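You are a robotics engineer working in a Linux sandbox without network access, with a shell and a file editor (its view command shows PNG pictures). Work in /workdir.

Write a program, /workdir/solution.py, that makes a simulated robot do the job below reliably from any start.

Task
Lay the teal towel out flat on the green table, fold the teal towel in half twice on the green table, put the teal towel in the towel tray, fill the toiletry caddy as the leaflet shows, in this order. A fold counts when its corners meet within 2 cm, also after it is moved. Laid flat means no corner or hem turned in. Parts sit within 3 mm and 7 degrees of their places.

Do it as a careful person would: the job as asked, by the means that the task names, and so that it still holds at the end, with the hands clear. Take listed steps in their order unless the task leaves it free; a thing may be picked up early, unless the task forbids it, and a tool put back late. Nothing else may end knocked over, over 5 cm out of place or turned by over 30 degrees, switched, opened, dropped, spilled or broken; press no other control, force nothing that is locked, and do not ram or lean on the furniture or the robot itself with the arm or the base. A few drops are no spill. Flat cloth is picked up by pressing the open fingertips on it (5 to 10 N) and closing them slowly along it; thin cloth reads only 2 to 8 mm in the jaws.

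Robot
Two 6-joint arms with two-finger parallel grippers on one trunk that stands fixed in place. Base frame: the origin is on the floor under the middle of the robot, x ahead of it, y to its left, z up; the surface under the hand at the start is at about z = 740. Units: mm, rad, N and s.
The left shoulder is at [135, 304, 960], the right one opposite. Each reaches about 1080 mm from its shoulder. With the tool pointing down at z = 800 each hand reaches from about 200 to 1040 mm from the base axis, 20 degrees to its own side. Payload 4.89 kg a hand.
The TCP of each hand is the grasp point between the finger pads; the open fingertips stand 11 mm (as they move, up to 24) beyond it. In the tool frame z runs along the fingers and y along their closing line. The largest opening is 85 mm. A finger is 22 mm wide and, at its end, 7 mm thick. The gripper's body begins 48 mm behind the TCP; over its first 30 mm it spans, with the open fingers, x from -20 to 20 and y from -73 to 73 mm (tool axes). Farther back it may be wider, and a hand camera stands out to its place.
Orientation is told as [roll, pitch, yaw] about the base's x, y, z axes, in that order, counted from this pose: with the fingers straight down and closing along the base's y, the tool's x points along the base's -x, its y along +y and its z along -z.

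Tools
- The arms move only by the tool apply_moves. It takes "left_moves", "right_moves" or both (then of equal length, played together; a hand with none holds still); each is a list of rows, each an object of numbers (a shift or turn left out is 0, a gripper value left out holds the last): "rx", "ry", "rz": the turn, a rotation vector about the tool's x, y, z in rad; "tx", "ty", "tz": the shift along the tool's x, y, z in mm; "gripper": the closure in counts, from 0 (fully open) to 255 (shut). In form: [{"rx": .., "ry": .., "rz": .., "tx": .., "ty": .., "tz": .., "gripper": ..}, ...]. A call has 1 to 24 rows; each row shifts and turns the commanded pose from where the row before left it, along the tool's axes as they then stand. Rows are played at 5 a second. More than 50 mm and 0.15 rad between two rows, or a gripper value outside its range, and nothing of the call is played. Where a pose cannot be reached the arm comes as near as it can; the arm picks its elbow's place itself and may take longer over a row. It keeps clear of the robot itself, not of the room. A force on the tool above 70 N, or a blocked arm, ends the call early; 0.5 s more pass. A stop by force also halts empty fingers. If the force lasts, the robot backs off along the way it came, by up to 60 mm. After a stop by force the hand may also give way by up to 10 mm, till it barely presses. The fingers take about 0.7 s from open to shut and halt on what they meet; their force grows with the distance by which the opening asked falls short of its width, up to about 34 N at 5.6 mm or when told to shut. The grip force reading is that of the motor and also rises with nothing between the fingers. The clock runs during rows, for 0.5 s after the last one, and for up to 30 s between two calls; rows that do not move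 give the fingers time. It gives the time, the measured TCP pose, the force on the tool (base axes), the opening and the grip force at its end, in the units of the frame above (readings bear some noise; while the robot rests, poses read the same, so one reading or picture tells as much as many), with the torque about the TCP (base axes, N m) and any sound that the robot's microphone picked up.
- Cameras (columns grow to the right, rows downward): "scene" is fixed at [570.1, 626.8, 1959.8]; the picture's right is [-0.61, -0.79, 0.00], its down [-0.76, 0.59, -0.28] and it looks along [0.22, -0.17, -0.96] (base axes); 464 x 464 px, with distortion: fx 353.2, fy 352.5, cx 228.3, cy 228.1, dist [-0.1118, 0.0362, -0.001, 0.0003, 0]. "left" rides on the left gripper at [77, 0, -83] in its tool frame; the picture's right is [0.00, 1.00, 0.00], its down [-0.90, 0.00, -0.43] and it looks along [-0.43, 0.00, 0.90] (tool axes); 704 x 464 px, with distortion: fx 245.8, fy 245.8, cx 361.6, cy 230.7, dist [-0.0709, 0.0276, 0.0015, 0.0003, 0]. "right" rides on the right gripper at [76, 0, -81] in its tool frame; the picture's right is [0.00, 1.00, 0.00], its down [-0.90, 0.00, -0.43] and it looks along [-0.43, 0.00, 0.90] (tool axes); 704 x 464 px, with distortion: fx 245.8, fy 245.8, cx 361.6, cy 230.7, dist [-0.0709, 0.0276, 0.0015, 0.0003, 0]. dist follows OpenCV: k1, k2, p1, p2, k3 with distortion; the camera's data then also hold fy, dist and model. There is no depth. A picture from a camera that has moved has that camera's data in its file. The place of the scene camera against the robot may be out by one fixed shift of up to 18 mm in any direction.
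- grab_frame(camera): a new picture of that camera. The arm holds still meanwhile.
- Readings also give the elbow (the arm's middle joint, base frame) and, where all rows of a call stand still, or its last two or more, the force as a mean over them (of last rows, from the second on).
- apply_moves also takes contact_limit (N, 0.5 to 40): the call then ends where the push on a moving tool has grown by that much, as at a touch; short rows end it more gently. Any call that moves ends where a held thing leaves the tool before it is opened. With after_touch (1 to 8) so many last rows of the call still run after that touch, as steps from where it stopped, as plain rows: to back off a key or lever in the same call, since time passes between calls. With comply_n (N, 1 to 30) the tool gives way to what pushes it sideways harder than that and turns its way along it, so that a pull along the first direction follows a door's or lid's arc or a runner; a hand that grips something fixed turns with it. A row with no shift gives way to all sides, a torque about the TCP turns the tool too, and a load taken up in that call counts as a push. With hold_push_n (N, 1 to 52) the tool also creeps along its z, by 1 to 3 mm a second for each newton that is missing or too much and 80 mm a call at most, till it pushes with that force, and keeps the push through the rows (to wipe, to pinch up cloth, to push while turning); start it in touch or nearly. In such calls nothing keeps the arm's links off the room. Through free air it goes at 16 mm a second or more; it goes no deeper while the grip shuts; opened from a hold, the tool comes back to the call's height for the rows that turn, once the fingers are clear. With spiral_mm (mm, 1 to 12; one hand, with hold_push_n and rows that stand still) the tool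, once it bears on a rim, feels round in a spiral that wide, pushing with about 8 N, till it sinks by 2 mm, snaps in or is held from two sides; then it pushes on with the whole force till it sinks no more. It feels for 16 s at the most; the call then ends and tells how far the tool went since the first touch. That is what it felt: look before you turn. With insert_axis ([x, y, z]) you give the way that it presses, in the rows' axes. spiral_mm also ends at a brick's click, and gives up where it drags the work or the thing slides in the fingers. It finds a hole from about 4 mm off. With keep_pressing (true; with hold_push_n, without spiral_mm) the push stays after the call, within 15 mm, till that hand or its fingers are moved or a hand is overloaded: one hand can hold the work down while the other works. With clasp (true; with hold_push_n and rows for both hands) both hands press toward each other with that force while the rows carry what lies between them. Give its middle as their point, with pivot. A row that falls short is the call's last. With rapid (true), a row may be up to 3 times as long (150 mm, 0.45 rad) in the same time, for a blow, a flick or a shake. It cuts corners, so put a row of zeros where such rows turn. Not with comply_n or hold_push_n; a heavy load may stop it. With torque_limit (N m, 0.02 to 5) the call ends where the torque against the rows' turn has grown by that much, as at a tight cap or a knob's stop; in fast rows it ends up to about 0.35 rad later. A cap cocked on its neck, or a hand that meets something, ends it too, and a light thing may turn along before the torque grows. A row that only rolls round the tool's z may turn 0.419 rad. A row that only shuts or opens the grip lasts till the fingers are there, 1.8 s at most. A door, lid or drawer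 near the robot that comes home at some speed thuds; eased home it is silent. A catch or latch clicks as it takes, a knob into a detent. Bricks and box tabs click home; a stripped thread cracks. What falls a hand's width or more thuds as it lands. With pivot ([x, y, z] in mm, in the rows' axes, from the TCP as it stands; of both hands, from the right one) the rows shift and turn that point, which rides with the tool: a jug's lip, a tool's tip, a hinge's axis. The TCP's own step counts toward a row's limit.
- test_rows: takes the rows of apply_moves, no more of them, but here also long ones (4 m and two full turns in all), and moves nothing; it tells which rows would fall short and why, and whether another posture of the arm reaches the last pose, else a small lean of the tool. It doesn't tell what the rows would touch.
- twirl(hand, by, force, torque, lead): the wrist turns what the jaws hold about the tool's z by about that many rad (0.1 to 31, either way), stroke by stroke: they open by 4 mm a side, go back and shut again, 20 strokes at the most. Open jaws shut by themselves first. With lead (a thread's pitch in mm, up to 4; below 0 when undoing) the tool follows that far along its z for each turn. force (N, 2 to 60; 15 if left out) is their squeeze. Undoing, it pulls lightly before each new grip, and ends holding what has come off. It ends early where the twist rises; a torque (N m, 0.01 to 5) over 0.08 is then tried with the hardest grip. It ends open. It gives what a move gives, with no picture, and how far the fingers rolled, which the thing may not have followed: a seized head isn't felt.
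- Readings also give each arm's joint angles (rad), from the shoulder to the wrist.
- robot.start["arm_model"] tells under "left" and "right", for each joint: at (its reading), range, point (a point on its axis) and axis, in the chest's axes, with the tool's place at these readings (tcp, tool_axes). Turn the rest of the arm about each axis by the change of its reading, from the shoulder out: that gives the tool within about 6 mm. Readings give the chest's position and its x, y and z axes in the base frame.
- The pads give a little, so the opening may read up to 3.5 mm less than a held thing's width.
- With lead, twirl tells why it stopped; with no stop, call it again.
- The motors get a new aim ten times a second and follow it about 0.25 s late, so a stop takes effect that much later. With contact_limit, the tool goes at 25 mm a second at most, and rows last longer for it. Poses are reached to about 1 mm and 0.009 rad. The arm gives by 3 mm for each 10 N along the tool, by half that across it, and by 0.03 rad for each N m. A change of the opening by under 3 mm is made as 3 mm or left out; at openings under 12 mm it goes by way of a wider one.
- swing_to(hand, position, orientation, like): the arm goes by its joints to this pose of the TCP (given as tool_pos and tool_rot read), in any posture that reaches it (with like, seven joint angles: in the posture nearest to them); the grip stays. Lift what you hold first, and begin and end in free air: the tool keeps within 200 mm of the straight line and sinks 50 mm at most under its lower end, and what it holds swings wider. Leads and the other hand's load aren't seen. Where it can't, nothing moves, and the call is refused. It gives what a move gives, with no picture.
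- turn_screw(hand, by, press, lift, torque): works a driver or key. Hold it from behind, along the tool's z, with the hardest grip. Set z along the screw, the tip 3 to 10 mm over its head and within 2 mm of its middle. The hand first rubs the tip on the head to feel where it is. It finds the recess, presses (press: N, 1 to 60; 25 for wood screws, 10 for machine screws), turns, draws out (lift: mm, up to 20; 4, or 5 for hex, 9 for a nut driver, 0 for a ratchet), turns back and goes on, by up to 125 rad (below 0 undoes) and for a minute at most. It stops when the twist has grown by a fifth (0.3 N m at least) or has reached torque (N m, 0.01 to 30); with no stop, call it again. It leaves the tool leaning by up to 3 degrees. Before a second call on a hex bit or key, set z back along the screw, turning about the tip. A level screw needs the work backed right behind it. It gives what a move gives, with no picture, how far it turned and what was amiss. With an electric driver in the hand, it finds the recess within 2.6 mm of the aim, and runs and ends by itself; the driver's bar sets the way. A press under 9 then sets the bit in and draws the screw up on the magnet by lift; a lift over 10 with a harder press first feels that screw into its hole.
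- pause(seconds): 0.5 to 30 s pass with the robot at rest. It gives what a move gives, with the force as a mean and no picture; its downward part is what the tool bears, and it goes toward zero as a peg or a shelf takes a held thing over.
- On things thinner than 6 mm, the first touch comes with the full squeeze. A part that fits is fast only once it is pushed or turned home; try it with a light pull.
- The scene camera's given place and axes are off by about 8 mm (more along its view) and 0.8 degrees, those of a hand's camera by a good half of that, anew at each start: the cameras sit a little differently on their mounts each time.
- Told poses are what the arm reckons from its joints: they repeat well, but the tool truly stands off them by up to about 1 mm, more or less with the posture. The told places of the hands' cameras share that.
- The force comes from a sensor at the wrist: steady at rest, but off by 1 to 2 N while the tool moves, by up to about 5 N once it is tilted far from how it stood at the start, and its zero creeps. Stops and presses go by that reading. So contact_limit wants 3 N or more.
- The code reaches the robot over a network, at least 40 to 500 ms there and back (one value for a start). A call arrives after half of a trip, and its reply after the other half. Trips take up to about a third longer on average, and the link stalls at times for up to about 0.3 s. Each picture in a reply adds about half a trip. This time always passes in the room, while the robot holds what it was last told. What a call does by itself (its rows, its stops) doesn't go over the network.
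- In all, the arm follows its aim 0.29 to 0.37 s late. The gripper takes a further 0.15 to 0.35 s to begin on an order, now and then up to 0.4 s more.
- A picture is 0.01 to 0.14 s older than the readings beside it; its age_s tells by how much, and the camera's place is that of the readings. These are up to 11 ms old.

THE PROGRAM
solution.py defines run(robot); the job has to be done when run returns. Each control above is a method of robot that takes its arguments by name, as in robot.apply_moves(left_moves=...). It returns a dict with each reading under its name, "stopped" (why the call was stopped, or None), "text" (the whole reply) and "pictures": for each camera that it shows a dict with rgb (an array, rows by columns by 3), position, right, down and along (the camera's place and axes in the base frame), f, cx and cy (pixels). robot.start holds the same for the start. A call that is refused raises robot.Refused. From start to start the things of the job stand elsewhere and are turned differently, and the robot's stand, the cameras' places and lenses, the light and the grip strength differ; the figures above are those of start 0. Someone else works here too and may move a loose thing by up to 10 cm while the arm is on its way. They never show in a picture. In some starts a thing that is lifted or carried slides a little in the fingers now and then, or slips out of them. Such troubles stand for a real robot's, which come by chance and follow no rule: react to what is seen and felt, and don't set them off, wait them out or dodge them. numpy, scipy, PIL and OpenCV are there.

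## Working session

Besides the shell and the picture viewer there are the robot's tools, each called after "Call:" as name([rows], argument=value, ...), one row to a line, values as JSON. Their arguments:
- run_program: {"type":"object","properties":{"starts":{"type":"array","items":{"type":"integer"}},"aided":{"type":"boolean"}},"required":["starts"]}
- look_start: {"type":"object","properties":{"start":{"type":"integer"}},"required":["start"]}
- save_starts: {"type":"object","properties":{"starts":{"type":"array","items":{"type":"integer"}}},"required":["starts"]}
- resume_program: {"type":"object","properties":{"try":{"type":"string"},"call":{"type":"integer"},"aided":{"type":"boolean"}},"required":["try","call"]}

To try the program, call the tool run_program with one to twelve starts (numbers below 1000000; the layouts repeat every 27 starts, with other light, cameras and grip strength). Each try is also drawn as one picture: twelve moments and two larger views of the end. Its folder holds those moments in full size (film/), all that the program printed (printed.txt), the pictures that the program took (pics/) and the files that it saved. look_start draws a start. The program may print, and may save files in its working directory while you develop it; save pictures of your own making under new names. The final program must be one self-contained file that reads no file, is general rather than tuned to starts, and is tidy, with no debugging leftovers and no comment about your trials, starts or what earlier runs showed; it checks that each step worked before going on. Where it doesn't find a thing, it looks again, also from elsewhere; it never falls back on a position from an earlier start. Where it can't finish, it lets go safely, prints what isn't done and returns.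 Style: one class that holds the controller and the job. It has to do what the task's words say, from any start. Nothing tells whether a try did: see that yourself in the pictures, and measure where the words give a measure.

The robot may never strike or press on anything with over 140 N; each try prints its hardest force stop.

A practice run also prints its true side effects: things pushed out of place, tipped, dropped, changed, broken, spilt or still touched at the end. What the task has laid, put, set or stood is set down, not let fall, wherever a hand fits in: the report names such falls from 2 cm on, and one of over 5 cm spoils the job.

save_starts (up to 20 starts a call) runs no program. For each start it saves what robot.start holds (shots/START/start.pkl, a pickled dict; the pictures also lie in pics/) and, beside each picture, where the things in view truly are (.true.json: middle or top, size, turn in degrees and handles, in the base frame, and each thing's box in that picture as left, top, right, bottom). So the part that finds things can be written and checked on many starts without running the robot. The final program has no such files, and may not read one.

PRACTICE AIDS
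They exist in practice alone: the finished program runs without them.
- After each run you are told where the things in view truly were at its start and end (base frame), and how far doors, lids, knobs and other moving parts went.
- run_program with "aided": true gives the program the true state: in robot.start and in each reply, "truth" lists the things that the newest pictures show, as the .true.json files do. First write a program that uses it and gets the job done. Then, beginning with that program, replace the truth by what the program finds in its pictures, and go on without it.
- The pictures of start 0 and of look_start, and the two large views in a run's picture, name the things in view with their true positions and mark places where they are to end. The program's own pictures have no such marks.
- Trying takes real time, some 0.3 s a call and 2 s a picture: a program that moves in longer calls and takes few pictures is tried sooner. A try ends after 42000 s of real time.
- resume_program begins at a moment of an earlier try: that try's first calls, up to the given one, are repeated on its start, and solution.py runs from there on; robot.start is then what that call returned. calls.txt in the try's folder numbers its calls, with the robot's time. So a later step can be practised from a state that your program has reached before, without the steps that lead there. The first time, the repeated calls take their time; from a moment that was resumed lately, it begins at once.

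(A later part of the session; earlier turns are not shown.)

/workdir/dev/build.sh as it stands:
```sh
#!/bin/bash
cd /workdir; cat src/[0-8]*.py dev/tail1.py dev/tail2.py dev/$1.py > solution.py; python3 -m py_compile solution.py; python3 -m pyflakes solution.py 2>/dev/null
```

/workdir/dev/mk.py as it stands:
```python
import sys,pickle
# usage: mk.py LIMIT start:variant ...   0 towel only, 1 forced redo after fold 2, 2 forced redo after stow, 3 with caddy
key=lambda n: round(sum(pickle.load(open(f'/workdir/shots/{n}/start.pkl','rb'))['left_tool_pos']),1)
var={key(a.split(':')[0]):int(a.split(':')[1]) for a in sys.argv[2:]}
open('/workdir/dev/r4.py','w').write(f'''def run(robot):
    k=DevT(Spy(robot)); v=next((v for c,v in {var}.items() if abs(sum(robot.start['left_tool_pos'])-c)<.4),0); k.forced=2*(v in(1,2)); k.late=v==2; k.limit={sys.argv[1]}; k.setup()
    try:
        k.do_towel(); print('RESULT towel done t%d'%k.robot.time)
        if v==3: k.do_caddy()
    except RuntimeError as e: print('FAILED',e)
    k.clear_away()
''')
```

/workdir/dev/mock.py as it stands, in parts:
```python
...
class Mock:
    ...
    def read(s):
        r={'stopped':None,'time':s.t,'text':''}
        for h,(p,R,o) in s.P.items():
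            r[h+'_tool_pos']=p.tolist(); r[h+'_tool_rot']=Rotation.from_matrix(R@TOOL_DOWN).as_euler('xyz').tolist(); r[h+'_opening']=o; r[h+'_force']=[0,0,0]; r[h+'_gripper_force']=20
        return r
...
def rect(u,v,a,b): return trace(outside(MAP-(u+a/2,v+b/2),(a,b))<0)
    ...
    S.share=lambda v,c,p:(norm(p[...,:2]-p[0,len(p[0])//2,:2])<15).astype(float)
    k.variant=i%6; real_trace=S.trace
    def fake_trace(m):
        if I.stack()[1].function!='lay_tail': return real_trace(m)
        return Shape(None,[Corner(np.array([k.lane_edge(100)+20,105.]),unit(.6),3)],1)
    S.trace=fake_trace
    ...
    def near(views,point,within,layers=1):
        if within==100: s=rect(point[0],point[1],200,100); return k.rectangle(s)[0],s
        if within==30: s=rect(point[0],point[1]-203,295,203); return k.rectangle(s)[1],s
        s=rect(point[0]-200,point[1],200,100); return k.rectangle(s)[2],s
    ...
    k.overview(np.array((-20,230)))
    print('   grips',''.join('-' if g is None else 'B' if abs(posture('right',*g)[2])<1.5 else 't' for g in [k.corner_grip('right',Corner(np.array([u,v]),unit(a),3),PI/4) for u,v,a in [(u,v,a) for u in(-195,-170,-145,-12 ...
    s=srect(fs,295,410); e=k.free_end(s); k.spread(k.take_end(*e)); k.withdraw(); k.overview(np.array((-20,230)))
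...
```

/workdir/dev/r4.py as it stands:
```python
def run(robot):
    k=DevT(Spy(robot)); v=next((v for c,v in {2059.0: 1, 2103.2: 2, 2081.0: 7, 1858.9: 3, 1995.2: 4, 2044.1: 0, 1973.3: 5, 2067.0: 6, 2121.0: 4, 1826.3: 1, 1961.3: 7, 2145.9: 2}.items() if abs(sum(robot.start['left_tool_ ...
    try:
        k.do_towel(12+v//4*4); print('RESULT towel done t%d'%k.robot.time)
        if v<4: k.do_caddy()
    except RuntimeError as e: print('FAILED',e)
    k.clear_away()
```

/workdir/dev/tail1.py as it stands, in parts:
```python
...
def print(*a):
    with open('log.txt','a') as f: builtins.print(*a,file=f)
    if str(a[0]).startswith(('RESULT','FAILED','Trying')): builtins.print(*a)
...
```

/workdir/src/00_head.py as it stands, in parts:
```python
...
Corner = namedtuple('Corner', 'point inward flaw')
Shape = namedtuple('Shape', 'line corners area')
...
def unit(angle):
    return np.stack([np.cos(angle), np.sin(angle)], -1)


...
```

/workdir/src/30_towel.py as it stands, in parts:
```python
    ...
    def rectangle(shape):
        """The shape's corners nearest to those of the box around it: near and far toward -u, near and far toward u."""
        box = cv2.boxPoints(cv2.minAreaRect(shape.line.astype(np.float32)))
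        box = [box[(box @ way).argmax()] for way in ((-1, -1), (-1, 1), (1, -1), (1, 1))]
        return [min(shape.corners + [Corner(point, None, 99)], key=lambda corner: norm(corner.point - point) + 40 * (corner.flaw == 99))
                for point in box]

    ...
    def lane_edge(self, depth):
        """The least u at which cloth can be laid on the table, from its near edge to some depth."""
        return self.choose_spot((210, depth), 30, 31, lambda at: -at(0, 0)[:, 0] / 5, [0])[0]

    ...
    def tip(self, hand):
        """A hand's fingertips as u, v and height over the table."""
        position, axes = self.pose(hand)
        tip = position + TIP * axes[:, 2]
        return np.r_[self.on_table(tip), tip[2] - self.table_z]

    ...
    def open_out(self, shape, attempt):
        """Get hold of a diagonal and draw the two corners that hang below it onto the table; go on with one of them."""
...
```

```bash
cd /workdir; python3 - <<'E'
s=open('dev/mock.py').read()
s=s.replace("k.variant=i%6; real_trace=S.trace","real_trace=S.trace")
s=s.replace("if I.stack()[1].function!='lay_tail': return real_trace(m)\n        return Shape(None,[Corner(np.array([k.lane_edge(100)+20,105.]),unit(.6),3)],1)",
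"if I.stack()[1].function!='take_flap': return real_trace(m)\n        return Shape(None,[Corner(k.tip('right')[:2]+(60,-265),unit(1.0),3)],1)")
s=s.replace("        if within==100: s=rect(point[0],point[1],200,100); return k.rectangle(s)[0],s\n","")
i=s.index("    print('   grips'"); j=s.index("k.open_out(")
s=s[:i]+"    S.sample=lambda v,t,c:np.zeros(c.shape); S.lowest_tips=lambda m,p:[p[len(p)//2,len(p)//2]-(0,0,60)]\n    "+s[j:]
open('dev/mock.py','w').write(s)
E
python3 dev/mk.py 900 0:0 1:0 7:1 9:0 12:0 13:1 15:0 16:2 18:0 22:0 26:0 3:0; bash dev/build.sh r4; python3 dev/mock.py 0 1 7 9 12 13 15 16 18 22 26 3 2>&1 | cut -c1-200
```

```text
0 flat [-197.   46.    0.] fold [-191.   14.    0.]
   lane -197.0 -197.0 room 24.0 30.0
   reach left 169 -0.67 [('stand_up', 1377)] [-486.   34.] 37
   reach left 168 -0.67 [('set_fingers', 405), ('stand_up', 1378)] [-485.   35.] 28
   time 670
1 flat [-209.   46.    0.] fold [-209.   14.    0.]
   lane -197.0 -197.0 room 12.0 12.0
   time 673
7 flat [-200.   46.    0.] fold [-203.   14.    0.]
   lane -206.0 -203.0 room 24.0 26.0
   reach left 169 -0.67 [('stand_up', 1377)] [-486.   34.] 37
   reach left 168 -0.67 [('set_fingers', 405), ('stand_up', 1378)] [-485.   35.] 28
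   time 670
9 flat [-197.   46.    0.] fold [-191.   14.    0.]
   lane -197.0 -197.0 room 24.0 30.0
   time 670
12 flat [-167.   28.    0.] fold [-158.   14.    0.]
   lane -197.0 -164.0 room 9.0 50.0
   time 670
13 flat [-197.   46.    0.] fold [-191.   14.    0.]
   lane -197.0 -197.0 room 24.0 30.0
   reach left 169 -0.67 [('stand_up', 1377)] [-486.   34.] 37
   reach left 168 -0.67 [('set_fingers', 405), ('stand_up', 1378)] [-485.   35.] 28
   time 671
15 flat [-176.   28.    0.] fold [-200.   14.    0.]
   lane -203.0 -203.0 room 10.0 27.0
   time 670
16 flat [-197.   28.    0.] fold [-158.   14.    0.]
   lane -197.0 -197.0 room 24.0 26.0
   time 672
18 flat [-197.   46.    0.] fold [-191.   14.    0.]
   lane -197.0 -197.0 room 24.0 30.0
   reach left 169 -0.67 [('stand_up', 1377)] [-486.   34.] 37
   reach left 168 -0.67 [('set_fingers', 405), ('stand_up', 1378)] [-485.   35.] 28
   time 669
22 flat [-167.    81.4   -6.9] fold [-188.   14.    0.]
   lane -197.0 -173.0 room 21.0 33.0
   reach left 169 -0.67 [('stand_up', 1377)] [-486.   34.] 37
   reach left 168 -0.67 [('set_fingers', 405), ('stand_up', 1378)] [-485.   35.] 28
   time 675
26 flat [-197.   46.    0.] fold [-191.   14.    0.]
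   lane -197.0 -197.0 room 24.0 30.0
   reach left 169 -0.67 [('stand_up', 1377)] [-486.   34.] 37
   reach left 168 -0.67 [('set_fingers', 405), ('stand_up', 1378)] [-485.   35.] 28
   time 670
3 flat [-209.   28.    0.] fold [-206.   14.    0.]
   lane -209.0 -209.0 room 24.0 27.0
   time 669
```

```bash
cd /workdir; python3 dev/mk.py 750 0:0 1:0 7:1 9:0 12:0 13:1 15:0 16:2 18:0 22:0 26:0 3:0; bash dev/build.sh r4
```

```text
(no output)
```

Call:
run_program(starts=[0,1,7,9,12,13,15,16,18,22,26,3], aided=true)

```text
start 0: the program crashed; ended at 467 s after 193 calls; force stops 0; side effects: none; picture: runs/042_start0/film.png
truly, at the start (base frame, mm): teal towel middle [816.0, 455.0, 764.0], its own corners [[929.0, 456.0, 743.0], [792.0, 402.0, 742.0], [774.0, 332.0, 749.0], [836.0, 606.0, 746.0]], 26% lying open; green table top [958.0, 315.0, 740.0], turned -135.0 degrees; towel tray inside top [1087.0, 709.0, 746.0], turned -140.0 degrees; toiletry caddy middle [656.0, 150.0, 759.0], turned -135.0 degrees; shampoo bottle middle [634.0, 284.0, 787.0], turned -135.0 degrees; conditioner bottle middle [497.0, 162.0, 787.0], turned -158.0 degrees; shower gel bottle middle [578.0, 228.0, 787.0], turned -135.0 degrees; body lotion bottle middle [460.0, 209.0, 787.0], turned -175.0 degrees; soap dish middle [585.0, 333.0, 759.0], turned -135.0 degrees; lavender soap middle [535.0, 383.0, 758.0], turned -135.0 degrees; cotton bud pot middle [533.0, 260.0, 774.0], turned -112.0 degrees; pot lid middle [456.0, 320.0, 757.0], turned -138.0 degrees; lip balm tin middle [400.0, 268.0, 760.0], turned -82.0 degrees; toiletries board middle [580.0, 226.0, 744.0], turned -135.0 degrees
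truly, at the end (base frame, mm): teal towel middle [705.0, 485.0, 752.0], its own corners [[713.0, 613.0, 752.0], [706.0, 602.0, 766.0], [724.0, 599.0, 743.0], [712.0, 608.0, 745.0]], 27% lying open; green table top [958.0, 315.0, 740.0], turned -135.0 degrees; towel tray inside top [1087.0, 709.0, 746.0], turned -140.0 degrees; toiletry caddy middle [656.0, 150.0, 759.0], turned -135.0 degrees; shampoo bottle middle [634.0, 284.0, 787.0], turned -135.0 degrees; conditioner bottle middle [497.0, 162.0, 787.0], turned -158.0 degrees; shower gel bottle middle [578.0, 228.0, 787.0], turned -135.0 degrees; body lotion bottle middle [460.0, 209.0, 787.0], turned -175.0 degrees; soap dish middle [585.0, 333.0, 759.0], turned -135.0 degrees; lavender soap middle [535.0, 383.0, 758.0], turned -135.0 degrees; cotton bud pot middle [533.0, 260.0, 774.0], turned -112.0 degrees; pot lid middle [456.0, 320.0, 757.0], turned -138.0 degrees; lip balm tin middle [400.0, 268.0, 760.0], turned -82.0 degrees; toiletries board middle [580.0, 226.0, 744.0], turned -135.0 degrees; towel tray middle [1087.0, 709.0, 754.0], turned -140.0 degrees
RESULT flat t334
RESULT fold1 True box(208,302) t385 top-bottom [[4.0, 4.0], [-3.0, 4.0]]
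Traceback (most recent call last):
  File "solution.py", line 1621, in run
    k.do_towel(); print('RESULT towel done t%d'%k.robot.time)
    ~~~~~~~~~~^^
  File "solution.py", line 1104, in do_towel
    if folds and not self.is_folded(shape, folds, slack + 10 * stowed):
                     ~~~~~~~~~~~~~~^^^^^^^^^^^^^^^^^^^^^^^^^^^^^^^^^^^
  File "solution.py", line 1602, in is_folded
    r=super().is_folded(shape,folds,slack); s.gap('fold%d%s %s box%s t%d'%(folds,'T'*(slack>15),r,fmt(np.sort(cv2.minAreaRect(shape.line.astype(np.float32))[1])),s.robot.time),folds)
                                                                                 ~~~^^~~~~~~~~~
TypeError: can't multiply sequence by non-int of type 'numpy.bool'

start 1: the program ran to its end; ended at 828 s after 272 calls; force stops 0; side effects: none; picture: runs/042_start1/film.png
truly, at the start (base frame, mm): teal towel middle [851.0, 278.0, 765.0], its own corners [[964.0, 280.0, 743.0], [827.0, 225.0, 742.0], [810.0, 155.0, 750.0], [864.0, 405.0, 777.0]], 26% lying open; green table top [993.0, 138.0, 740.0], turned -135.0 degrees; towel tray inside top [1042.0, 469.0, 746.0], turned -111.0 degrees; toiletry caddy middle [656.0, -51.0, 759.0], turned -134.0 degrees; shampoo bottle middle [670.0, 107.0, 787.0], turned -135.0 degrees; conditioner bottle middle [558.0, -5.0, 787.0], turned -135.0 degrees; shower gel bottle middle [600.0, 67.0, 787.0], turned 122.0 degrees; body lotion bottle middle [506.0, 14.0, 787.0], turned 58.0 degrees; soap dish middle [620.0, 156.0, 759.0], turned -135.0 degrees; lavender soap middle [571.0, 206.0, 758.0], turned -135.0 degrees; cotton bud pot middle [554.0, 105.0, 774.0], turned 158.0 degrees; pot lid middle [515.0, 150.0, 757.0], turned -135.0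 degrees; lip balm tin middle [453.0, 126.0, 760.0], turned 142.0 degrees; toiletries board middle [615.0, 50.0, 744.0], turned -135.0 degrees
truly, at the end (base frame, mm): teal towel middle [910.0, 169.0, 759.0], its own corners [[910.0, 128.0, 759.0], [877.0, 332.0, 744.0], [827.0, 108.0, 745.0], [913.0, 108.0, 772.0]], 30% lying open; green table top [993.0, 138.0, 740.0], turned -135.0 degrees; towel tray inside top [1042.0, 469.0, 746.0], turned -111.0 degrees; toiletry caddy middle [656.0, -51.0, 759.0], turned -134.0 degrees; shampoo bottle middle [670.0, 107.0, 787.0], turned -135.0 degrees; conditioner bottle middle [558.0, -5.0, 787.0], turned -135.0 degrees; shower gel bottle middle [600.0, 67.0, 787.0], turned 122.0 degrees; body lotion bottle middle [506.0, 14.0, 787.0], turned 58.0 degrees; soap dish middle [620.0, 156.0, 759.0], turned -135.0 degrees; lavender soap middle [571.0, 206.0, 758.0], turned -135.0 degrees; cotton bud pot middle [554.0, 105.0, 774.0], turned 158.0 degrees; pot lid middle [515.0, 150.0, 757.0], turned -135.0 degrees; lip balm tin middle [453.0, 126.0, 760.0], turned 142.0 degrees
Trying again: the towel slipped from the fingers.
Trying again: the towel slipped from the fingers.
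FAILED time

start 7: the program crashed; ended at 465 s after 197 calls; force stops 0; side effects: none; picture: runs/042_start7/film.png
truly, at the start (base frame, mm): teal towel middle [816.0, 455.0, 764.0], its own corners [[929.0, 456.0, 743.0], [792.0, 402.0, 742.0], [774.0, 332.0, 749.0], [836.0, 606.0, 746.0]], 26% lying open; green table top [958.0, 315.0, 740.0], turned -135.0 degrees; towel tray inside top [1061.0, 731.0, 746.0], turned -135.0 degrees; toiletry caddy middle [651.0, 149.0, 759.0], turned -133.0 degrees; shampoo bottle middle [625.0, 282.0, 787.0], turned -133.0 degrees; conditioner bottle middle [494.0, 172.0, 787.0], turned -76.0 degrees; shower gel bottle middle [563.0, 243.0, 787.0], turned -153.0 degrees; body lotion bottle middle [466.0, 215.0, 787.0], turned -133.0 degrees; soap dish middle [574.0, 330.0, 759.0], turned -133.0 degrees; lavender soap middle [523.0, 378.0, 758.0], turned -133.0 degrees; cotton bud pot middle [520.0, 272.0, 774.0], turned -133.0 degrees; pot lid middle [455.0, 313.0, 757.0], turned -53.0 degrees; lip balm tin middle [415.0, 263.0, 760.0], turned -133.0 degrees; toiletries board middle [572.0, 223.0, 744.0], turned -133.0 degrees
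truly, at the end (base frame, mm): teal towel middle [704.0, 480.0, 752.0], its own corners [[708.0, 599.0, 760.0], [706.0, 602.0, 754.0], [711.0, 600.0, 747.0], [726.0, 594.0, 743.0]], 26% lying open; green table top [958.0, 315.0, 740.0], turned -135.0 degrees; towel tray inside top [1061.0, 731.0, 746.0], turned -135.0 degrees; toiletry caddy middle [651.0, 149.0, 759.0], turned -133.0 degrees; shampoo bottle middle [625.0, 282.0, 787.0], turned -133.0 degrees; conditioner bottle middle [494.0, 172.0, 787.0], turned -76.0 degrees; shower gel bottle middle [563.0, 243.0, 787.0], turned -153.0 degrees; body lotion bottle middle [466.0, 215.0, 787.0], turned -133.0 degrees; soap dish middle [574.0, 330.0, 759.0], turned -133.0 degrees; lavender soap middle [523.0, 378.0, 758.0], turned -133.0 degrees; cotton bud pot middle [520.0, 272.0, 774.0], turned -133.0 degrees; pot lid middle [455.0, 313.0, 757.0], turned -53.0 degrees; lip balm tin middle [415.0, 263.0, 760.0], turned -133.0 degrees; toiletries board middle [572.0, 223.0, 744.0], turned -133.0 degrees; towel tray middle [1061.0, 731.0, 754.0], turned -135.0 degrees
Trying again: the towel slipped from the fingers.
RESULT flat t335
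RESULT fold1 True box(212,306) t385 top-bottom [[-1.0, -1.0], [-1.0, -5.0]]
Traceback (most recent call last):
  File "solution.py", line 1621, in run
    k.do_towel(); print('RESULT towel done t%d'%k.robot.time)
    ~~~~~~~~~~^^
  File "solution.py", line 1104, in do_towel
    if folds and not self.is_folded(shape, folds, slack + 10 * stowed):
                     ~~~~~~~~~~~~~~^^^^^^^^^^^^^^^^^^^^^^^^^^^^^^^^^^^
  File "solution.py", line 1602, in is_folded
    r=super().is_folded(shape,folds,slack); s.gap('fold%d%s %s box%s t%d'%(folds,'T'*(slack>15),r,fmt(np.sort(cv2.minAreaRect(shape.line.astype(np.float32))[1])),s.robot.time),folds)
                                                                                 ~~~^^~~~~~~~~~
TypeError: can't multiply sequence by non-int of type 'numpy.bool'

start 9: the program ran to its end; ended at 817 s after 309 calls; force stops 0; side effects: none; picture: runs/042_start9/film.png
truly, at the start (base frame, mm): teal towel middle [851.0, 349.0, 764.0], its own corners [[964.0, 350.0, 743.0], [827.0, 296.0, 742.0], [810.0, 226.0, 749.0], [872.0, 500.0, 746.0]], 26% lying open; green table top [993.0, 209.0, 740.0], turned -135.0 degrees; towel tray inside top [1063.0, 575.0, 746.0], turned -137.0 degrees; toiletry caddy middle [670.0, -3.0, 759.0], turned 135.0 degrees; shampoo bottle middle [670.0, 178.0, 787.0], turned -135.0 degrees; conditioner bottle middle [430.0, 167.0, 787.0], turned -70.0 degrees; shower gel bottle middle [614.0, 122.0, 787.0], turned -135.0 degrees; body lotion bottle middle [518.0, 103.0, 787.0], turned -35.0 degrees; soap dish middle [620.0, 227.0, 759.0], turned -135.0 degrees; lavender soap middle [571.0, 277.0, 758.0], turned -135.0 degrees; cotton bud pot middle [564.0, 171.0, 774.0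], turned -135.0 degrees; pot lid middle [506.0, 235.0, 757.0], turned 156.0 degrees; lip balm tin middle [465.0, 124.0, 760.0], turned 33.0 degrees; toiletries board middle [615.0, 120.0, 744.0], turned -135.0 degrees
truly, at the end (base frame, mm): teal towel middle [857.0, 284.0, 745.0], its own corners [[890.0, 45.0, 755.0], [639.0, 276.0, 743.0], [792.0, 530.0, 743.0], [1085.0, 244.0, 752.0]], 81% lying open; green table top [993.0, 209.0, 740.0], turned -135.0 degrees; towel tray inside top [1063.0, 575.0, 746.0], turned -137.0 degrees; toiletry caddy middle [670.0, -3.0, 759.0], turned 135.0 degrees; shampoo bottle middle [670.0, 178.0, 787.0], turned -135.0 degrees; conditioner bottle middle [430.0, 167.0, 787.0], turned -70.0 degrees; shower gel bottle middle [614.0, 122.0, 787.0], turned -135.0 degrees; body lotion bottle middle [518.0, 103.0, 787.0], turned -35.0 degrees; soap dish middle [620.0, 227.0, 759.0], turned -135.0 degrees; lavender soap middle [571.0, 277.0, 758.0], turned -135.0 degrees; cotton bud pot middle [564.0, 171.0, 774.0], turned -135.0 degrees; pot lid middle [506.0, 235.0, 757.0], turned 156.0 degrees; lip balm tin middle [465.0, 124.0, 760.0], turned 33.0 degrees
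Trying again: the towel slipped from the fingers.
Trying again: the fingers did not catch the towel.
Trying again: the fingers did not catch the towel.
Trying again: the towel's lowest corner was not caught.
FAILED time

start 12: the program ran to its end; ended at 767 s after 285 calls; force stops 0; side effects: none; picture: runs/042_start12/film.png
truly, at the start (base frame, mm): teal towel middle [851.0, 278.0, 764.0], its own corners [[964.0, 280.0, 743.0], [827.0, 225.0, 742.0], [810.0, 155.0, 749.0], [872.0, 429.0, 746.0]], 26% lying open; green table top [993.0, 138.0, 740.0], turned -135.0 degrees; towel tray inside top [1104.0, 468.0, 746.0], turned -163.0 degrees; toiletry caddy middle [726.0, 9.0, 759.0], turned 47.0 degrees; shampoo bottle middle [670.0, 107.0, 787.0], turned -135.0 degrees; conditioner bottle middle [578.0, -52.0, 787.0], turned -100.0 degrees; shower gel bottle middle [614.0, 51.0, 787.0], turned -135.0 degrees; body lotion bottle middle [507.0, 21.0, 787.0], turned 30.0 degrees; soap dish middle [620.0, 156.0, 759.0], turned -135.0 degrees; lavender soap middle [571.0, 206.0, 758.0], turned -135.0 degrees; cotton bud pot middle [564.0, 100.0, 774.0], turned -135.0 degrees; pot lid middle [515.0, 150.0, 757.0], turned -135.0 degrees; lip balm tin middle [463.0, 105.0, 760.0], turned 67.0 degrees; toiletries board middle [615.0, 49.0, 744.0], turned -135.0 degrees
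truly, at the end (base frame, mm): teal towel middle [950.0, 295.0, 757.0], its own corners [[789.0, 295.0, 746.0], [1082.0, 497.0, 752.0], [898.0, 415.0, 743.0], [826.0, 85.0, 756.0]], 44% lying open; green table top [993.0, 138.0, 740.0], turned -135.0 degrees; towel tray inside top [1104.0, 468.0, 746.0], turned -163.0 degrees; toiletry caddy middle [726.0, 9.0, 759.0], turned 47.0 degrees; shampoo bottle middle [670.0, 107.0, 787.0], turned -135.0 degrees; conditioner bottle middle [578.0, -52.0, 787.0], turned -100.0 degrees; shower gel bottle middle [614.0, 51.0, 787.0], turned -135.0 degrees; body lotion bottle middle [507.0, 21.0, 787.0], turned 30.0 degrees; soap dish middle [620.0, 156.0, 759.0], turned -135.0 degrees; lavender soap middle [571.0, 206.0, 758.0], turned -135.0 degrees; cotton bud pot middle [564.0, 100.0, 774.0], turned -135.0 degrees; pot lid middle [515.0, 150.0, 757.0], turned -135.0 degrees; lip balm tin middle [463.0, 105.0, 760.0], turned 67.0 degrees
Trying again: the towel slipped from the fingers.
FAILED time

start 13: the program crashed; ended at 854 s after 299 calls; force stops 0; side effects: none; picture: runs/042_start13/film.png
truly, at the start (base frame, mm): teal towel middle [816.0, 455.0, 764.0], its own corners [[929.0, 456.0, 743.0], [792.0, 402.0, 742.0], [774.0, 332.0, 749.0], [836.0, 606.0, 746.0]], 26% lying open; green table top [958.0, 315.0, 740.0], turned -135.0 degrees; towel tray inside top [1056.0, 699.0, 746.0], turned -130.0 degrees; toiletry caddy middle [656.0, 150.0, 759.0], turned -135.0 degrees; shampoo bottle middle [634.0, 284.0, 787.0], turned -135.0 degrees; conditioner bottle middle [426.0, 168.0, 755.0], turned -54.0 degrees; shower gel bottle middle [578.0, 228.0, 787.0], turned -135.0 degrees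; body lotion bottle middle [543.0, 182.0, 787.0], turned 100.0 degrees; soap dish middle [585.0, 333.0, 759.0], turned -135.0 degrees; lavender soap middle [535.0, 383.0, 758.0], turned -135.0 degrees; cotton bud pot middle [529.0, 277.0, 774.0], turned -135.0 degrees; pot lid middle [474.0, 338.0, 757.0], turned -75.0 degrees; lip balm tin middle [431.0, 257.0, 760.0], turned 171.0 degrees; toiletries board middle [580.0, 226.0, 744.0], turned -135.0 degrees
truly, at the end (base frame, mm): teal towel middle [704.0, 492.0, 752.0], its own corners [[717.0, 606.0, 766.0], [707.0, 617.0, 755.0], [715.0, 617.0, 749.0], [709.0, 607.0, 743.0]], 27% lying open; green table top [958.0, 315.0, 740.0], turned -135.0 degrees; towel tray inside top [1056.0, 699.0, 746.0], turned -130.0 degrees; toiletry caddy middle [656.0, 150.0, 759.0], turned -135.0 degrees; shampoo bottle middle [634.0, 284.0, 787.0], turned -135.0 degrees; conditioner bottle middle [426.0, 168.0, 755.0], turned -54.0 degrees; shower gel bottle middle [578.0, 228.0, 787.0], turned -135.0 degrees; body lotion bottle middle [543.0, 182.0, 787.0], turned 100.0 degrees; soap dish middle [585.0, 333.0, 759.0], turned -135.0 degrees; lavender soap middle [535.0, 383.0, 758.0], turned -135.0 degrees; cotton bud pot middle [529.0, 277.0, 774.0], turned -135.0 degrees; pot lid middle [474.0, 338.0, 757.0], turned -75.0 degrees; lip balm tin middle [431.0, 257.0, 760.0], turned 171.0 degrees; toiletries board middle [580.0, 226.0, 744.0], turned -135.0 degrees; towel tray middle [1056.0, 699.0, 754.0], turned -130.0 degrees
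Trying again: the fingers did not catch the towel.
RESULT flat t667
Trying again: the fingers did not catch the towel.
RESULT flat t708
RESULT fold1 True box(207,308) t760 top-bottom [[13.0, 4.0], [5.0, 1.0]]
Traceback (most recent call last):
  File "solution.py", line 1621, in run
    k.do_towel(); print('RESULT towel done t%d'%k.robot.time)
    ~~~~~~~~~~^^
  File "solution.py", line 1104, in do_towel
    if folds and not self.is_folded(shape, folds, slack + 10 * stowed):
                     ~~~~~~~~~~~~~~^^^^^^^^^^^^^^^^^^^^^^^^^^^^^^^^^^^
  File "solution.py", line 1602, in is_folded
    r=super().is_folded(shape,folds,slack); s.gap('fold%d%s %s box%s t%d'%(folds,'T'*(slack>15),r,fmt(np.sort(cv2.minAreaRect(shape.line.astype(np.float32))[1])),s.robot.time),folds)
                                                                                 ~~~^^~~~~~~~~~
TypeError: can't multiply sequence by non-int of type 'numpy.bool'

start 15: the program crashed; ended at 457 s after 182 calls; force stops 0; side effects: none; picture: runs/042_start15/film.png
truly, at the start (base frame, mm): teal towel middle [887.0, 242.0, 764.0], its own corners [[1000.0, 244.0, 743.0], [863.0, 189.0, 742.0], [845.0, 120.0, 749.0], [907.0, 394.0, 746.0]], 26% lying open; green table top [1029.0, 103.0, 740.0], turned -135.0 degrees; towel tray inside top [1115.0, 445.0, 746.0], turned -162.0 degrees; toiletry caddy middle [763.0, -48.0, 759.0], turned -145.0 degrees; shampoo bottle middle [685.0, 39.0, 787.0], turned 114.0 degrees; conditioner bottle middle [578.0, -52.0, 787.0], turned -107.0 degrees; shower gel bottle middle [625.0, -13.0, 787.0], turned 1.0 degrees; body lotion bottle middle [549.0, 31.0, 787.0], turned -157.0 degrees; soap dish middle [649.0, 116.0, 759.0], turned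 -137.0 degrees; lavender soap middle [582.0, 155.0, 758.0], turned 118.0 degrees; cotton bud pot middle [591.0, 62.0, 774.0], turned -137.0 degrees; pot lid middle [543.0, 113.0, 757.0], turned -137.0 degrees; lip balm tin middle [485.0, 59.0, 760.0], turned -137.0 degrees; toiletries board middle [640.0, 9.0, 744.0], turned -137.0 degrees
truly, at the end (base frame, mm): teal towel middle [776.0, 271.0, 752.0], its own corners [[783.0, 390.0, 760.0], [778.0, 395.0, 754.0], [780.0, 393.0, 748.0], [792.0, 387.0, 744.0]], 27% lying open; green table top [1029.0, 103.0, 740.0], turned -135.0 degrees; towel tray inside top [1115.0, 445.0, 746.0], turned -162.0 degrees; toiletry caddy middle [763.0, -48.0, 759.0], turned -145.0 degrees; shampoo bottle middle [685.0, 39.0, 787.0], turned 114.0 degrees; conditioner bottle middle [578.0, -52.0, 787.0], turned -107.0 degrees; shower gel bottle middle [625.0, -13.0, 787.0], turned 1.0 degrees; body lotion bottle middle [549.0, 31.0, 787.0], turned -157.0 degrees; soap dish middle [649.0, 116.0, 759.0], turned -137.0 degrees; lavender soap middle [582.0, 155.0, 758.0], turned 118.0 degrees; cotton bud pot middle [591.0, 62.0, 774.0], turned -137.0 degrees; pot lid middle [543.0, 113.0, 757.0], turned -137.0 degrees; lip balm tin middle [485.0, 59.0, 760.0], turned -137.0 degrees; toiletries board middle [640.0, 9.0, 744.0], turned -137.0 degrees; towel tray middle [1115.0, 445.0, 754.0], turned -162.0 degrees
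RESULT flat t321
RESULT fold1 True box(210,303) t372 top-bottom [[4.0, -2.0], [0.0, 0.0]]
Traceback (most recent call last):
  File "solution.py", line 1621, in run
    k.do_towel(); print('RESULT towel done t%d'%k.robot.time)
    ~~~~~~~~~~^^
  File "solution.py", line 1104, in do_towel
    if folds and not self.is_folded(shape, folds, slack + 10 * stowed):
                     ~~~~~~~~~~~~~~^^^^^^^^^^^^^^^^^^^^^^^^^^^^^^^^^^^
  File "solution.py", line 1602, in is_folded
    r=super().is_folded(shape,folds,slack); s.gap('fold%d%s %s box%s t%d'%(folds,'T'*(slack>15),r,fmt(np.sort(cv2.minAreaRect(shape.line.astype(np.float32))[1])),s.robot.time),folds)
                                                                                 ~~~^^~~~~~~~~~
TypeError: can't multiply sequence by non-int of type 'numpy.bool'

start 16: the program crashed; ended at 760 s after 305 calls; force stops 0; side effects: none; picture: runs/042_start16/film.png
truly, at the start (base frame, mm): teal towel middle [887.0, 243.0, 764.0], its own corners [[1000.0, 244.0, 743.0], [863.0, 190.0, 742.0], [845.0, 120.0, 749.0], [907.0, 394.0, 746.0]], 26% lying open; green table top [1029.0, 103.0, 740.0], turned -135.0 degrees; towel tray inside top [1111.0, 481.0, 746.0], turned -115.0 degrees; toiletry caddy middle [679.0, -137.0, 759.0], turned -140.0 degrees; shampoo bottle middle [655.0, 110.0, 787.0], turned 79.0 degrees; conditioner bottle middle [623.0, -23.0, 787.0], turned -148.0 degrees; shower gel bottle middle [789.0, -22.0, 787.0], turned -44.0 degrees; body lotion bottle middle [518.0, -4.0, 787.0], turned -161.0 degrees; soap dish middle [600.0, 60.0, 759.0], turned 53.0 degrees; lavender soap middle [606.0, 171.0, 758.0], turned -135.0 degrees; cotton bud pot middle [729.0,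 11.0, 774.0], turned 41.0 degrees; pot lid middle [535.0, 110.0, 757.0], turned -161.0 degrees; lip balm tin middle [494.0, 59.0, 760.0], turned -135.0 degrees; toiletries board middle [651.0, 14.0, 744.0], turned -135.0 degrees
truly, at the end (base frame, mm): teal towel middle [771.0, 263.0, 752.0], its own corners [[773.0, 387.0, 746.0], [786.0, 379.0, 743.0], [777.0, 386.0, 760.0], [773.0, 385.0, 754.0]], 26% lying open; green table top [1029.0, 103.0, 740.0], turned -135.0 degrees; towel tray inside top [1111.0, 481.0, 746.0], turned -115.0 degrees; toiletry caddy middle [679.0, -137.0, 759.0], turned -140.0 degrees; shampoo bottle middle [655.0, 110.0, 787.0], turned 79.0 degrees; conditioner bottle middle [623.0, -23.0, 787.0], turned -148.0 degrees; shower gel bottle middle [789.0, -22.0, 787.0], turned -44.0 degrees; body lotion bottle middle [518.0, -4.0, 787.0], turned -161.0 degrees; soap dish middle [600.0, 60.0, 759.0], turned 53.0 degrees; lavender soap middle [606.0, 171.0, 758.0], turned -135.0 degrees; cotton bud pot middle [729.0, 11.0, 774.0], turned 41.0 degrees; pot lid middle [535.0, 110.0, 757.0], turned -161.0 degrees; lip balm tin middle [494.0, 59.0, 760.0], turned -135.0 degrees; toiletries board middle [651.0, 14.0, 744.0], turned -135.0 degrees; towel tray middle [1111.0, 481.0, 754.0], turned -115.0 degrees
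Trying again: the towel's lowest corner was not caught.
RESULT flat t626
RESULT fold1 True box(210,306) t677 top-bottom [[4.0, -4.0], [-2.0, -2.0]]
Traceback (most recent call last):
  File "solution.py", line 1621, in run
    k.do_towel(); print('RESULT towel done t%d'%k.robot.time)
    ~~~~~~~~~~^^
  File "solution.py", line 1104, in do_towel
    if folds and not self.is_folded(shape, folds, slack + 10 * stowed):
                     ~~~~~~~~~~~~~~^^^^^^^^^^^^^^^^^^^^^^^^^^^^^^^^^^^
  File "solution.py", line 1602, in is_folded
    r=super().is_folded(shape,folds,slack); s.gap('fold%d%s %s box%s t%d'%(folds,'T'*(slack>15),r,fmt(np.sort(cv2.minAreaRect(shape.line.astype(np.float32))[1])),s.robot.time),folds)
                                                                                 ~~~^^~~~~~~~~~
TypeError: can't multiply sequence by non-int of type 'numpy.bool'

start 18: the program crashed; ended at 558 s after 240 calls; force stops 0; side effects: none; picture: runs/042_start18/film.png
truly, at the start (base frame, mm): teal towel middle [816.0, 455.0, 764.0], its own corners [[929.0, 456.0, 743.0], [792.0, 402.0, 742.0], [774.0, 332.0, 749.0], [836.0, 606.0, 746.0]], 26% lying open; green table top [958.0, 315.0, 740.0], turned -135.0 degrees; towel tray inside top [1056.0, 618.0, 746.0], turned -154.0 degrees; toiletry caddy middle [656.0, 150.0, 759.0], turned -135.0 degrees; shampoo bottle middle [634.0, 284.0, 787.0], turned -135.0 degrees; conditioner bottle middle [523.0, 172.0, 787.0], turned -135.0 degrees; shower gel bottle middle [582.0, 241.0, 787.0], turned -173.0 degrees; body lotion bottle middle [473.0, 221.0, 787.0], turned -135.0 degrees; soap dish middle [585.0, 333.0, 759.0], turned -135.0 degrees; lavender soap middle [500.0, 371.0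, 758.0], turned -156.0 degrees; cotton bud pot middle [529.0, 277.0, 774.0], turned -135.0 degrees; pot lid middle [470.0, 301.0, 757.0], turned 59.0 degrees; lip balm tin middle [407.0, 252.0, 760.0], turned -51.0 degrees; toiletries board middle [580.0, 226.0, 744.0], turned -135.0 degrees
truly, at the end (base frame, mm): teal towel middle [714.0, 489.0, 752.0], its own corners [[718.0, 610.0, 761.0], [716.0, 614.0, 756.0], [716.0, 613.0, 746.0], [726.0, 605.0, 743.0]], 27% lying open; green table top [958.0, 315.0, 740.0], turned -135.0 degrees; towel tray inside top [1056.0, 618.0, 746.0], turned -154.0 degrees; toiletry caddy middle [656.0, 150.0, 759.0], turned -135.0 degrees; shampoo bottle middle [634.0, 284.0, 787.0], turned -135.0 degrees; conditioner bottle middle [523.0, 172.0, 787.0], turned -135.0 degrees; shower gel bottle middle [582.0, 241.0, 787.0], turned -173.0 degrees; body lotion bottle middle [473.0, 221.0, 787.0], turned -135.0 degrees; soap dish middle [585.0, 333.0, 759.0], turned -135.0 degrees; lavender soap middle [500.0, 371.0, 758.0], turned -156.0 degrees; cotton bud pot middle [529.0, 277.0, 774.0], turned -135.0 degrees; pot lid middle [470.0, 301.0, 757.0], turned 59.0 degrees; lip balm tin middle [407.0, 252.0, 760.0], turned -51.0 degrees; toiletries board middle [580.0, 226.0, 744.0], turned -135.0 degrees; towel tray middle [1056.0, 618.0, 754.0], turned -154.0 degrees
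RESULT flat t367
RESULT fold1 True box(211,306) t417 top-bottom [[4.0, -6.0], [-2.0, -6.0]]
Trying again: the fingers caught only one layer.
RESULT fold1 True box(204,301) t480 top-bottom [[1.0, -7.0], [-1.0, -6.0]]
Traceback (most recent call last):
  File "solution.py", line 1621, in run
    k.do_towel(); print('RESULT towel done t%d'%k.robot.time)
    ~~~~~~~~~~^^
  File "solution.py", line 1104, in do_towel
    if folds and not self.is_folded(shape, folds, slack + 10 * stowed):
                     ~~~~~~~~~~~~~~^^^^^^^^^^^^^^^^^^^^^^^^^^^^^^^^^^^
  File "solution.py", line 1602, in is_folded
    r=super().is_folded(shape,folds,slack); s.gap('fold%d%s %s box%s t%d'%(folds,'T'*(slack>15),r,fmt(np.sort(cv2.minAreaRect(shape.line.astype(np.float32))[1])),s.robot.time),folds)
                                                                                 ~~~^^~~~~~~~~~
TypeError: can't multiply sequence by non-int of type 'numpy.bool'

start 22: the program ran to its end; ended at 788 s after 299 calls; force stops 0; side effects: none; picture: runs/042_start22/film.png
truly, at the start (base frame, mm): teal towel middle [816.0, 455.0, 764.0], its own corners [[929.0, 456.0, 743.0], [792.0, 402.0, 742.0], [774.0, 332.0, 749.0], [836.0, 606.0, 746.0]], 26% lying open; green table top [958.0, 315.0, 740.0], turned -135.0 degrees; towel tray inside top [1060.0, 661.0, 746.0], turned -118.0 degrees; toiletry caddy middle [714.0, 178.0, 759.0], turned 64.0 degrees; shampoo bottle middle [634.0, 284.0, 787.0], turned -135.0 degrees; conditioner bottle middle [543.0, 116.0, 787.0], turned -21.0 degrees; shower gel bottle middle [578.0, 228.0, 787.0], turned -135.0 degrees; body lotion bottle middle [491.0, 226.0, 787.0], turned -167.0 degrees; soap dish middle [585.0, 333.0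, 759.0], turned -135.0 degrees; lavender soap middle [525.0, 383.0, 758.0], turned 160.0 degrees; cotton bud pot middle [529.0, 277.0, 774.0], turned -135.0 degrees; pot lid middle [479.0, 327.0, 757.0], turned -135.0 degrees; lip balm tin middle [454.0, 272.0, 760.0], turned -59.0 degrees; toiletries board middle [580.0, 226.0, 744.0], turned -135.0 degrees
truly, at the end (base frame, mm): teal towel middle [851.0, 422.0, 743.0], its own corners [[599.0, 422.0, 743.0], [929.0, 183.0, 748.0], [1102.0, 415.0, 743.0], [775.0, 662.0, 743.0]], 98% lying open; green table top [958.0, 315.0, 740.0], turned -135.0 degrees; towel tray inside top [1060.0, 661.0, 746.0], turned -118.0 degrees; toiletry caddy middle [714.0, 178.0, 759.0], turned 64.0 degrees; shampoo bottle middle [634.0, 284.0, 787.0], turned -135.0 degrees; conditioner bottle middle [543.0, 116.0, 787.0], turned -21.0 degrees; shower gel bottle middle [578.0, 228.0, 787.0], turned -135.0 degrees; body lotion bottle middle [491.0, 226.0, 787.0], turned -167.0 degrees; soap dish middle [585.0, 333.0, 759.0], turned -135.0 degrees; lavender soap middle [525.0, 383.0, 758.0], turned 160.0 degrees; cotton bud pot middle [529.0, 277.0, 774.0], turned -135.0 degrees; pot lid middle [479.0, 327.0, 757.0], turned -135.0 degrees; lip balm tin middle [454.0, 272.0, 760.0], turned -59.0 degrees
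FAILED time

start 26: the program crashed; ended at 686 s after 284 calls; force stops 0; side effects: none; picture: runs/042_start26/film.png
truly, at the start (base frame, mm): teal towel middle [816.0, 455.0, 764.0], its own corners [[929.0, 457.0, 743.0], [792.0, 402.0, 742.0], [774.0, 332.0, 749.0], [836.0, 606.0, 746.0]], 26% lying open; green table top [958.0, 315.0, 740.0], turned -135.0 degrees; towel tray inside top [1080.0, 692.0, 746.0], turned -143.0 degrees; toiletry caddy middle [656.0, 150.0, 759.0], turned -135.0 degrees; shampoo bottle middle [634.0, 284.0, 787.0], turned -135.0 degrees; conditioner bottle middle [495.0, 97.0, 755.0], turned -37.0 degrees; shower gel bottle middle [578.0, 228.0, 787.0], turned -135.0 degrees; body lotion bottle middle [462.0, 205.0, 787.0], turned 77.0 degrees; soap dish middle [585.0, 333.0, 759.0], turned -135.0 degrees; lavender soap middle [535.0, 383.0, 758.0], turned -135.0 degrees; cotton bud pot middle [486.0, 341.0, 774.0], turned 41.0 degrees; pot lid middle [443.0, 298.0, 757.0], turned 148.0 degrees; lip balm tin middle [414.0, 238.0, 760.0], turned 131.0 degrees; toiletries board middle [580.0, 226.0, 744.0], turned -135.0 degrees
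truly, at the end (base frame, mm): teal towel middle [711.0, 499.0, 753.0], its own corners [[724.0, 616.0, 761.0], [719.0, 624.0, 753.0], [716.0, 623.0, 748.0], [721.0, 617.0, 743.0]], 27% lying open; green table top [958.0, 315.0, 740.0], turned -135.0 degrees; towel tray inside top [1080.0, 692.0, 746.0], turned -143.0 degrees; toiletry caddy middle [656.0, 150.0, 759.0], turned -135.0 degrees; shampoo bottle middle [634.0, 284.0, 787.0], turned -135.0 degrees; conditioner bottle middle [495.0, 97.0, 755.0], turned -37.0 degrees; shower gel bottle middle [578.0, 228.0, 787.0], turned -135.0 degrees; body lotion bottle middle [462.0, 205.0, 787.0], turned 77.0 degrees; soap dish middle [585.0, 333.0, 759.0], turned -135.0 degrees; lavender soap middle [535.0, 383.0, 758.0], turned -135.0 degrees; cotton bud pot middle [486.0, 341.0, 774.0], turned 41.0 degrees; pot lid middle [443.0, 298.0, 757.0], turned 148.0 degrees; lip balm tin middle [414.0, 238.0, 760.0], turned 131.0 degrees; toiletries board middle [580.0, 226.0, 744.0], turned -135.0 degrees; towel tray middle [1080.0, 692.0, 754.0], turned -143.0 degrees
Trying again: there is no room for taking the corner.
RESULT flat t561
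RESULT fold1 True box(211,305) t608 top-bottom [[8.0, -6.0], [1.0, -3.0]]
Traceback (most recent call last):
  File "solution.py", line 1621, in run
    k.do_towel(); print('RESULT towel done t%d'%k.robot.time)
    ~~~~~~~~~~^^
  File "solution.py", line 1104, in do_towel
    if folds and not self.is_folded(shape, folds, slack + 10 * stowed):
                     ~~~~~~~~~~~~~~^^^^^^^^^^^^^^^^^^^^^^^^^^^^^^^^^^^
  File "solution.py", line 1602, in is_folded
    r=super().is_folded(shape,folds,slack); s.gap('fold%d%s %s box%s t%d'%(folds,'T'*(slack>15),r,fmt(np.sort(cv2.minAreaRect(shape.line.astype(np.float32))[1])),s.robot.time),folds)
                                                                                 ~~~^^~~~~~~~~~
TypeError: can't multiply sequence by non-int of type 'numpy.bool'

start 3: the program ran to its end; ended at 796 s after 290 calls; force stops 0; side effects: none; picture: runs/042_start3/film.png
truly, at the start (base frame, mm): teal towel middle [887.0, 242.0, 764.0], its own corners [[1000.0, 244.0, 743.0], [863.0, 189.0, 742.0], [845.0, 120.0, 749.0], [907.0, 394.0, 746.0]], 26% lying open; green table top [1029.0, 103.0, 740.0], turned -135.0 degrees; towel tray inside top [1122.0, 451.0, 746.0], turned -159.0 degrees; toiletry caddy middle [708.0, -75.0, 759.0], turned -137.0 degrees; shampoo bottle middle [692.0, 60.0, 787.0], turned -137.0 degrees; conditioner bottle middle [576.0, -24.0, 787.0], turned -43.0 degrees; shower gel bottle middle [655.0, 14.0, 787.0], turned -96.0 degrees; body lotion bottle middle [528.0, 5.0, 787.0], turned -137.0 degrees; soap dish middle [645.0, 111.0, 759.0], turned -137.0 degrees; lavender soap middle [597.0, 163.0, 758.0], turned -137.0 degrees; cotton bud pot middle [587.0, 58.0, 774.0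], turned -137.0 degrees; pot lid middle [539.0, 110.0, 757.0], turned -137.0 degrees; lip balm tin middle [504.0, 57.0, 760.0], turned -47.0 degrees; toiletries board middle [635.0, 5.0, 744.0], turned -137.0 degrees
truly, at the end (base frame, mm): teal towel middle [940.0, 173.0, 751.0], its own corners [[838.0, 22.0, 769.0], [996.0, 385.0, 743.0], [862.0, 336.0, 743.0], [908.0, 46.0, 770.0]], 44% lying open; green table top [1029.0, 103.0, 740.0], turned -135.0 degrees; towel tray inside top [1122.0, 451.0, 746.0], turned -159.0 degrees; toiletry caddy middle [708.0, -75.0, 759.0], turned -137.0 degrees; shampoo bottle middle [692.0, 60.0, 787.0], turned -137.0 degrees; conditioner bottle middle [576.0, -24.0, 787.0], turned -43.0 degrees; shower gel bottle middle [655.0, 14.0, 787.0], turned -96.0 degrees; body lotion bottle middle [528.0, 5.0, 787.0], turned -137.0 degrees; soap dish middle [645.0, 111.0, 759.0], turned -137.0 degrees; lavender soap middle [597.0, 163.0, 758.0], turned -138.0 degrees; cotton bud pot middle [587.0, 58.0, 774.0], turned -137.0 degrees; pot lid middle [539.0, 110.0, 757.0], turned -137.0 degrees; lip balm tin middle [504.0, 57.0, 760.0], turned -47.0 degrees
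Trying again: the fingers did not catch the towel.
Trying again: the towel slipped from the fingers.
Trying again: the towel slipped from the fingers.
FAILED time
```

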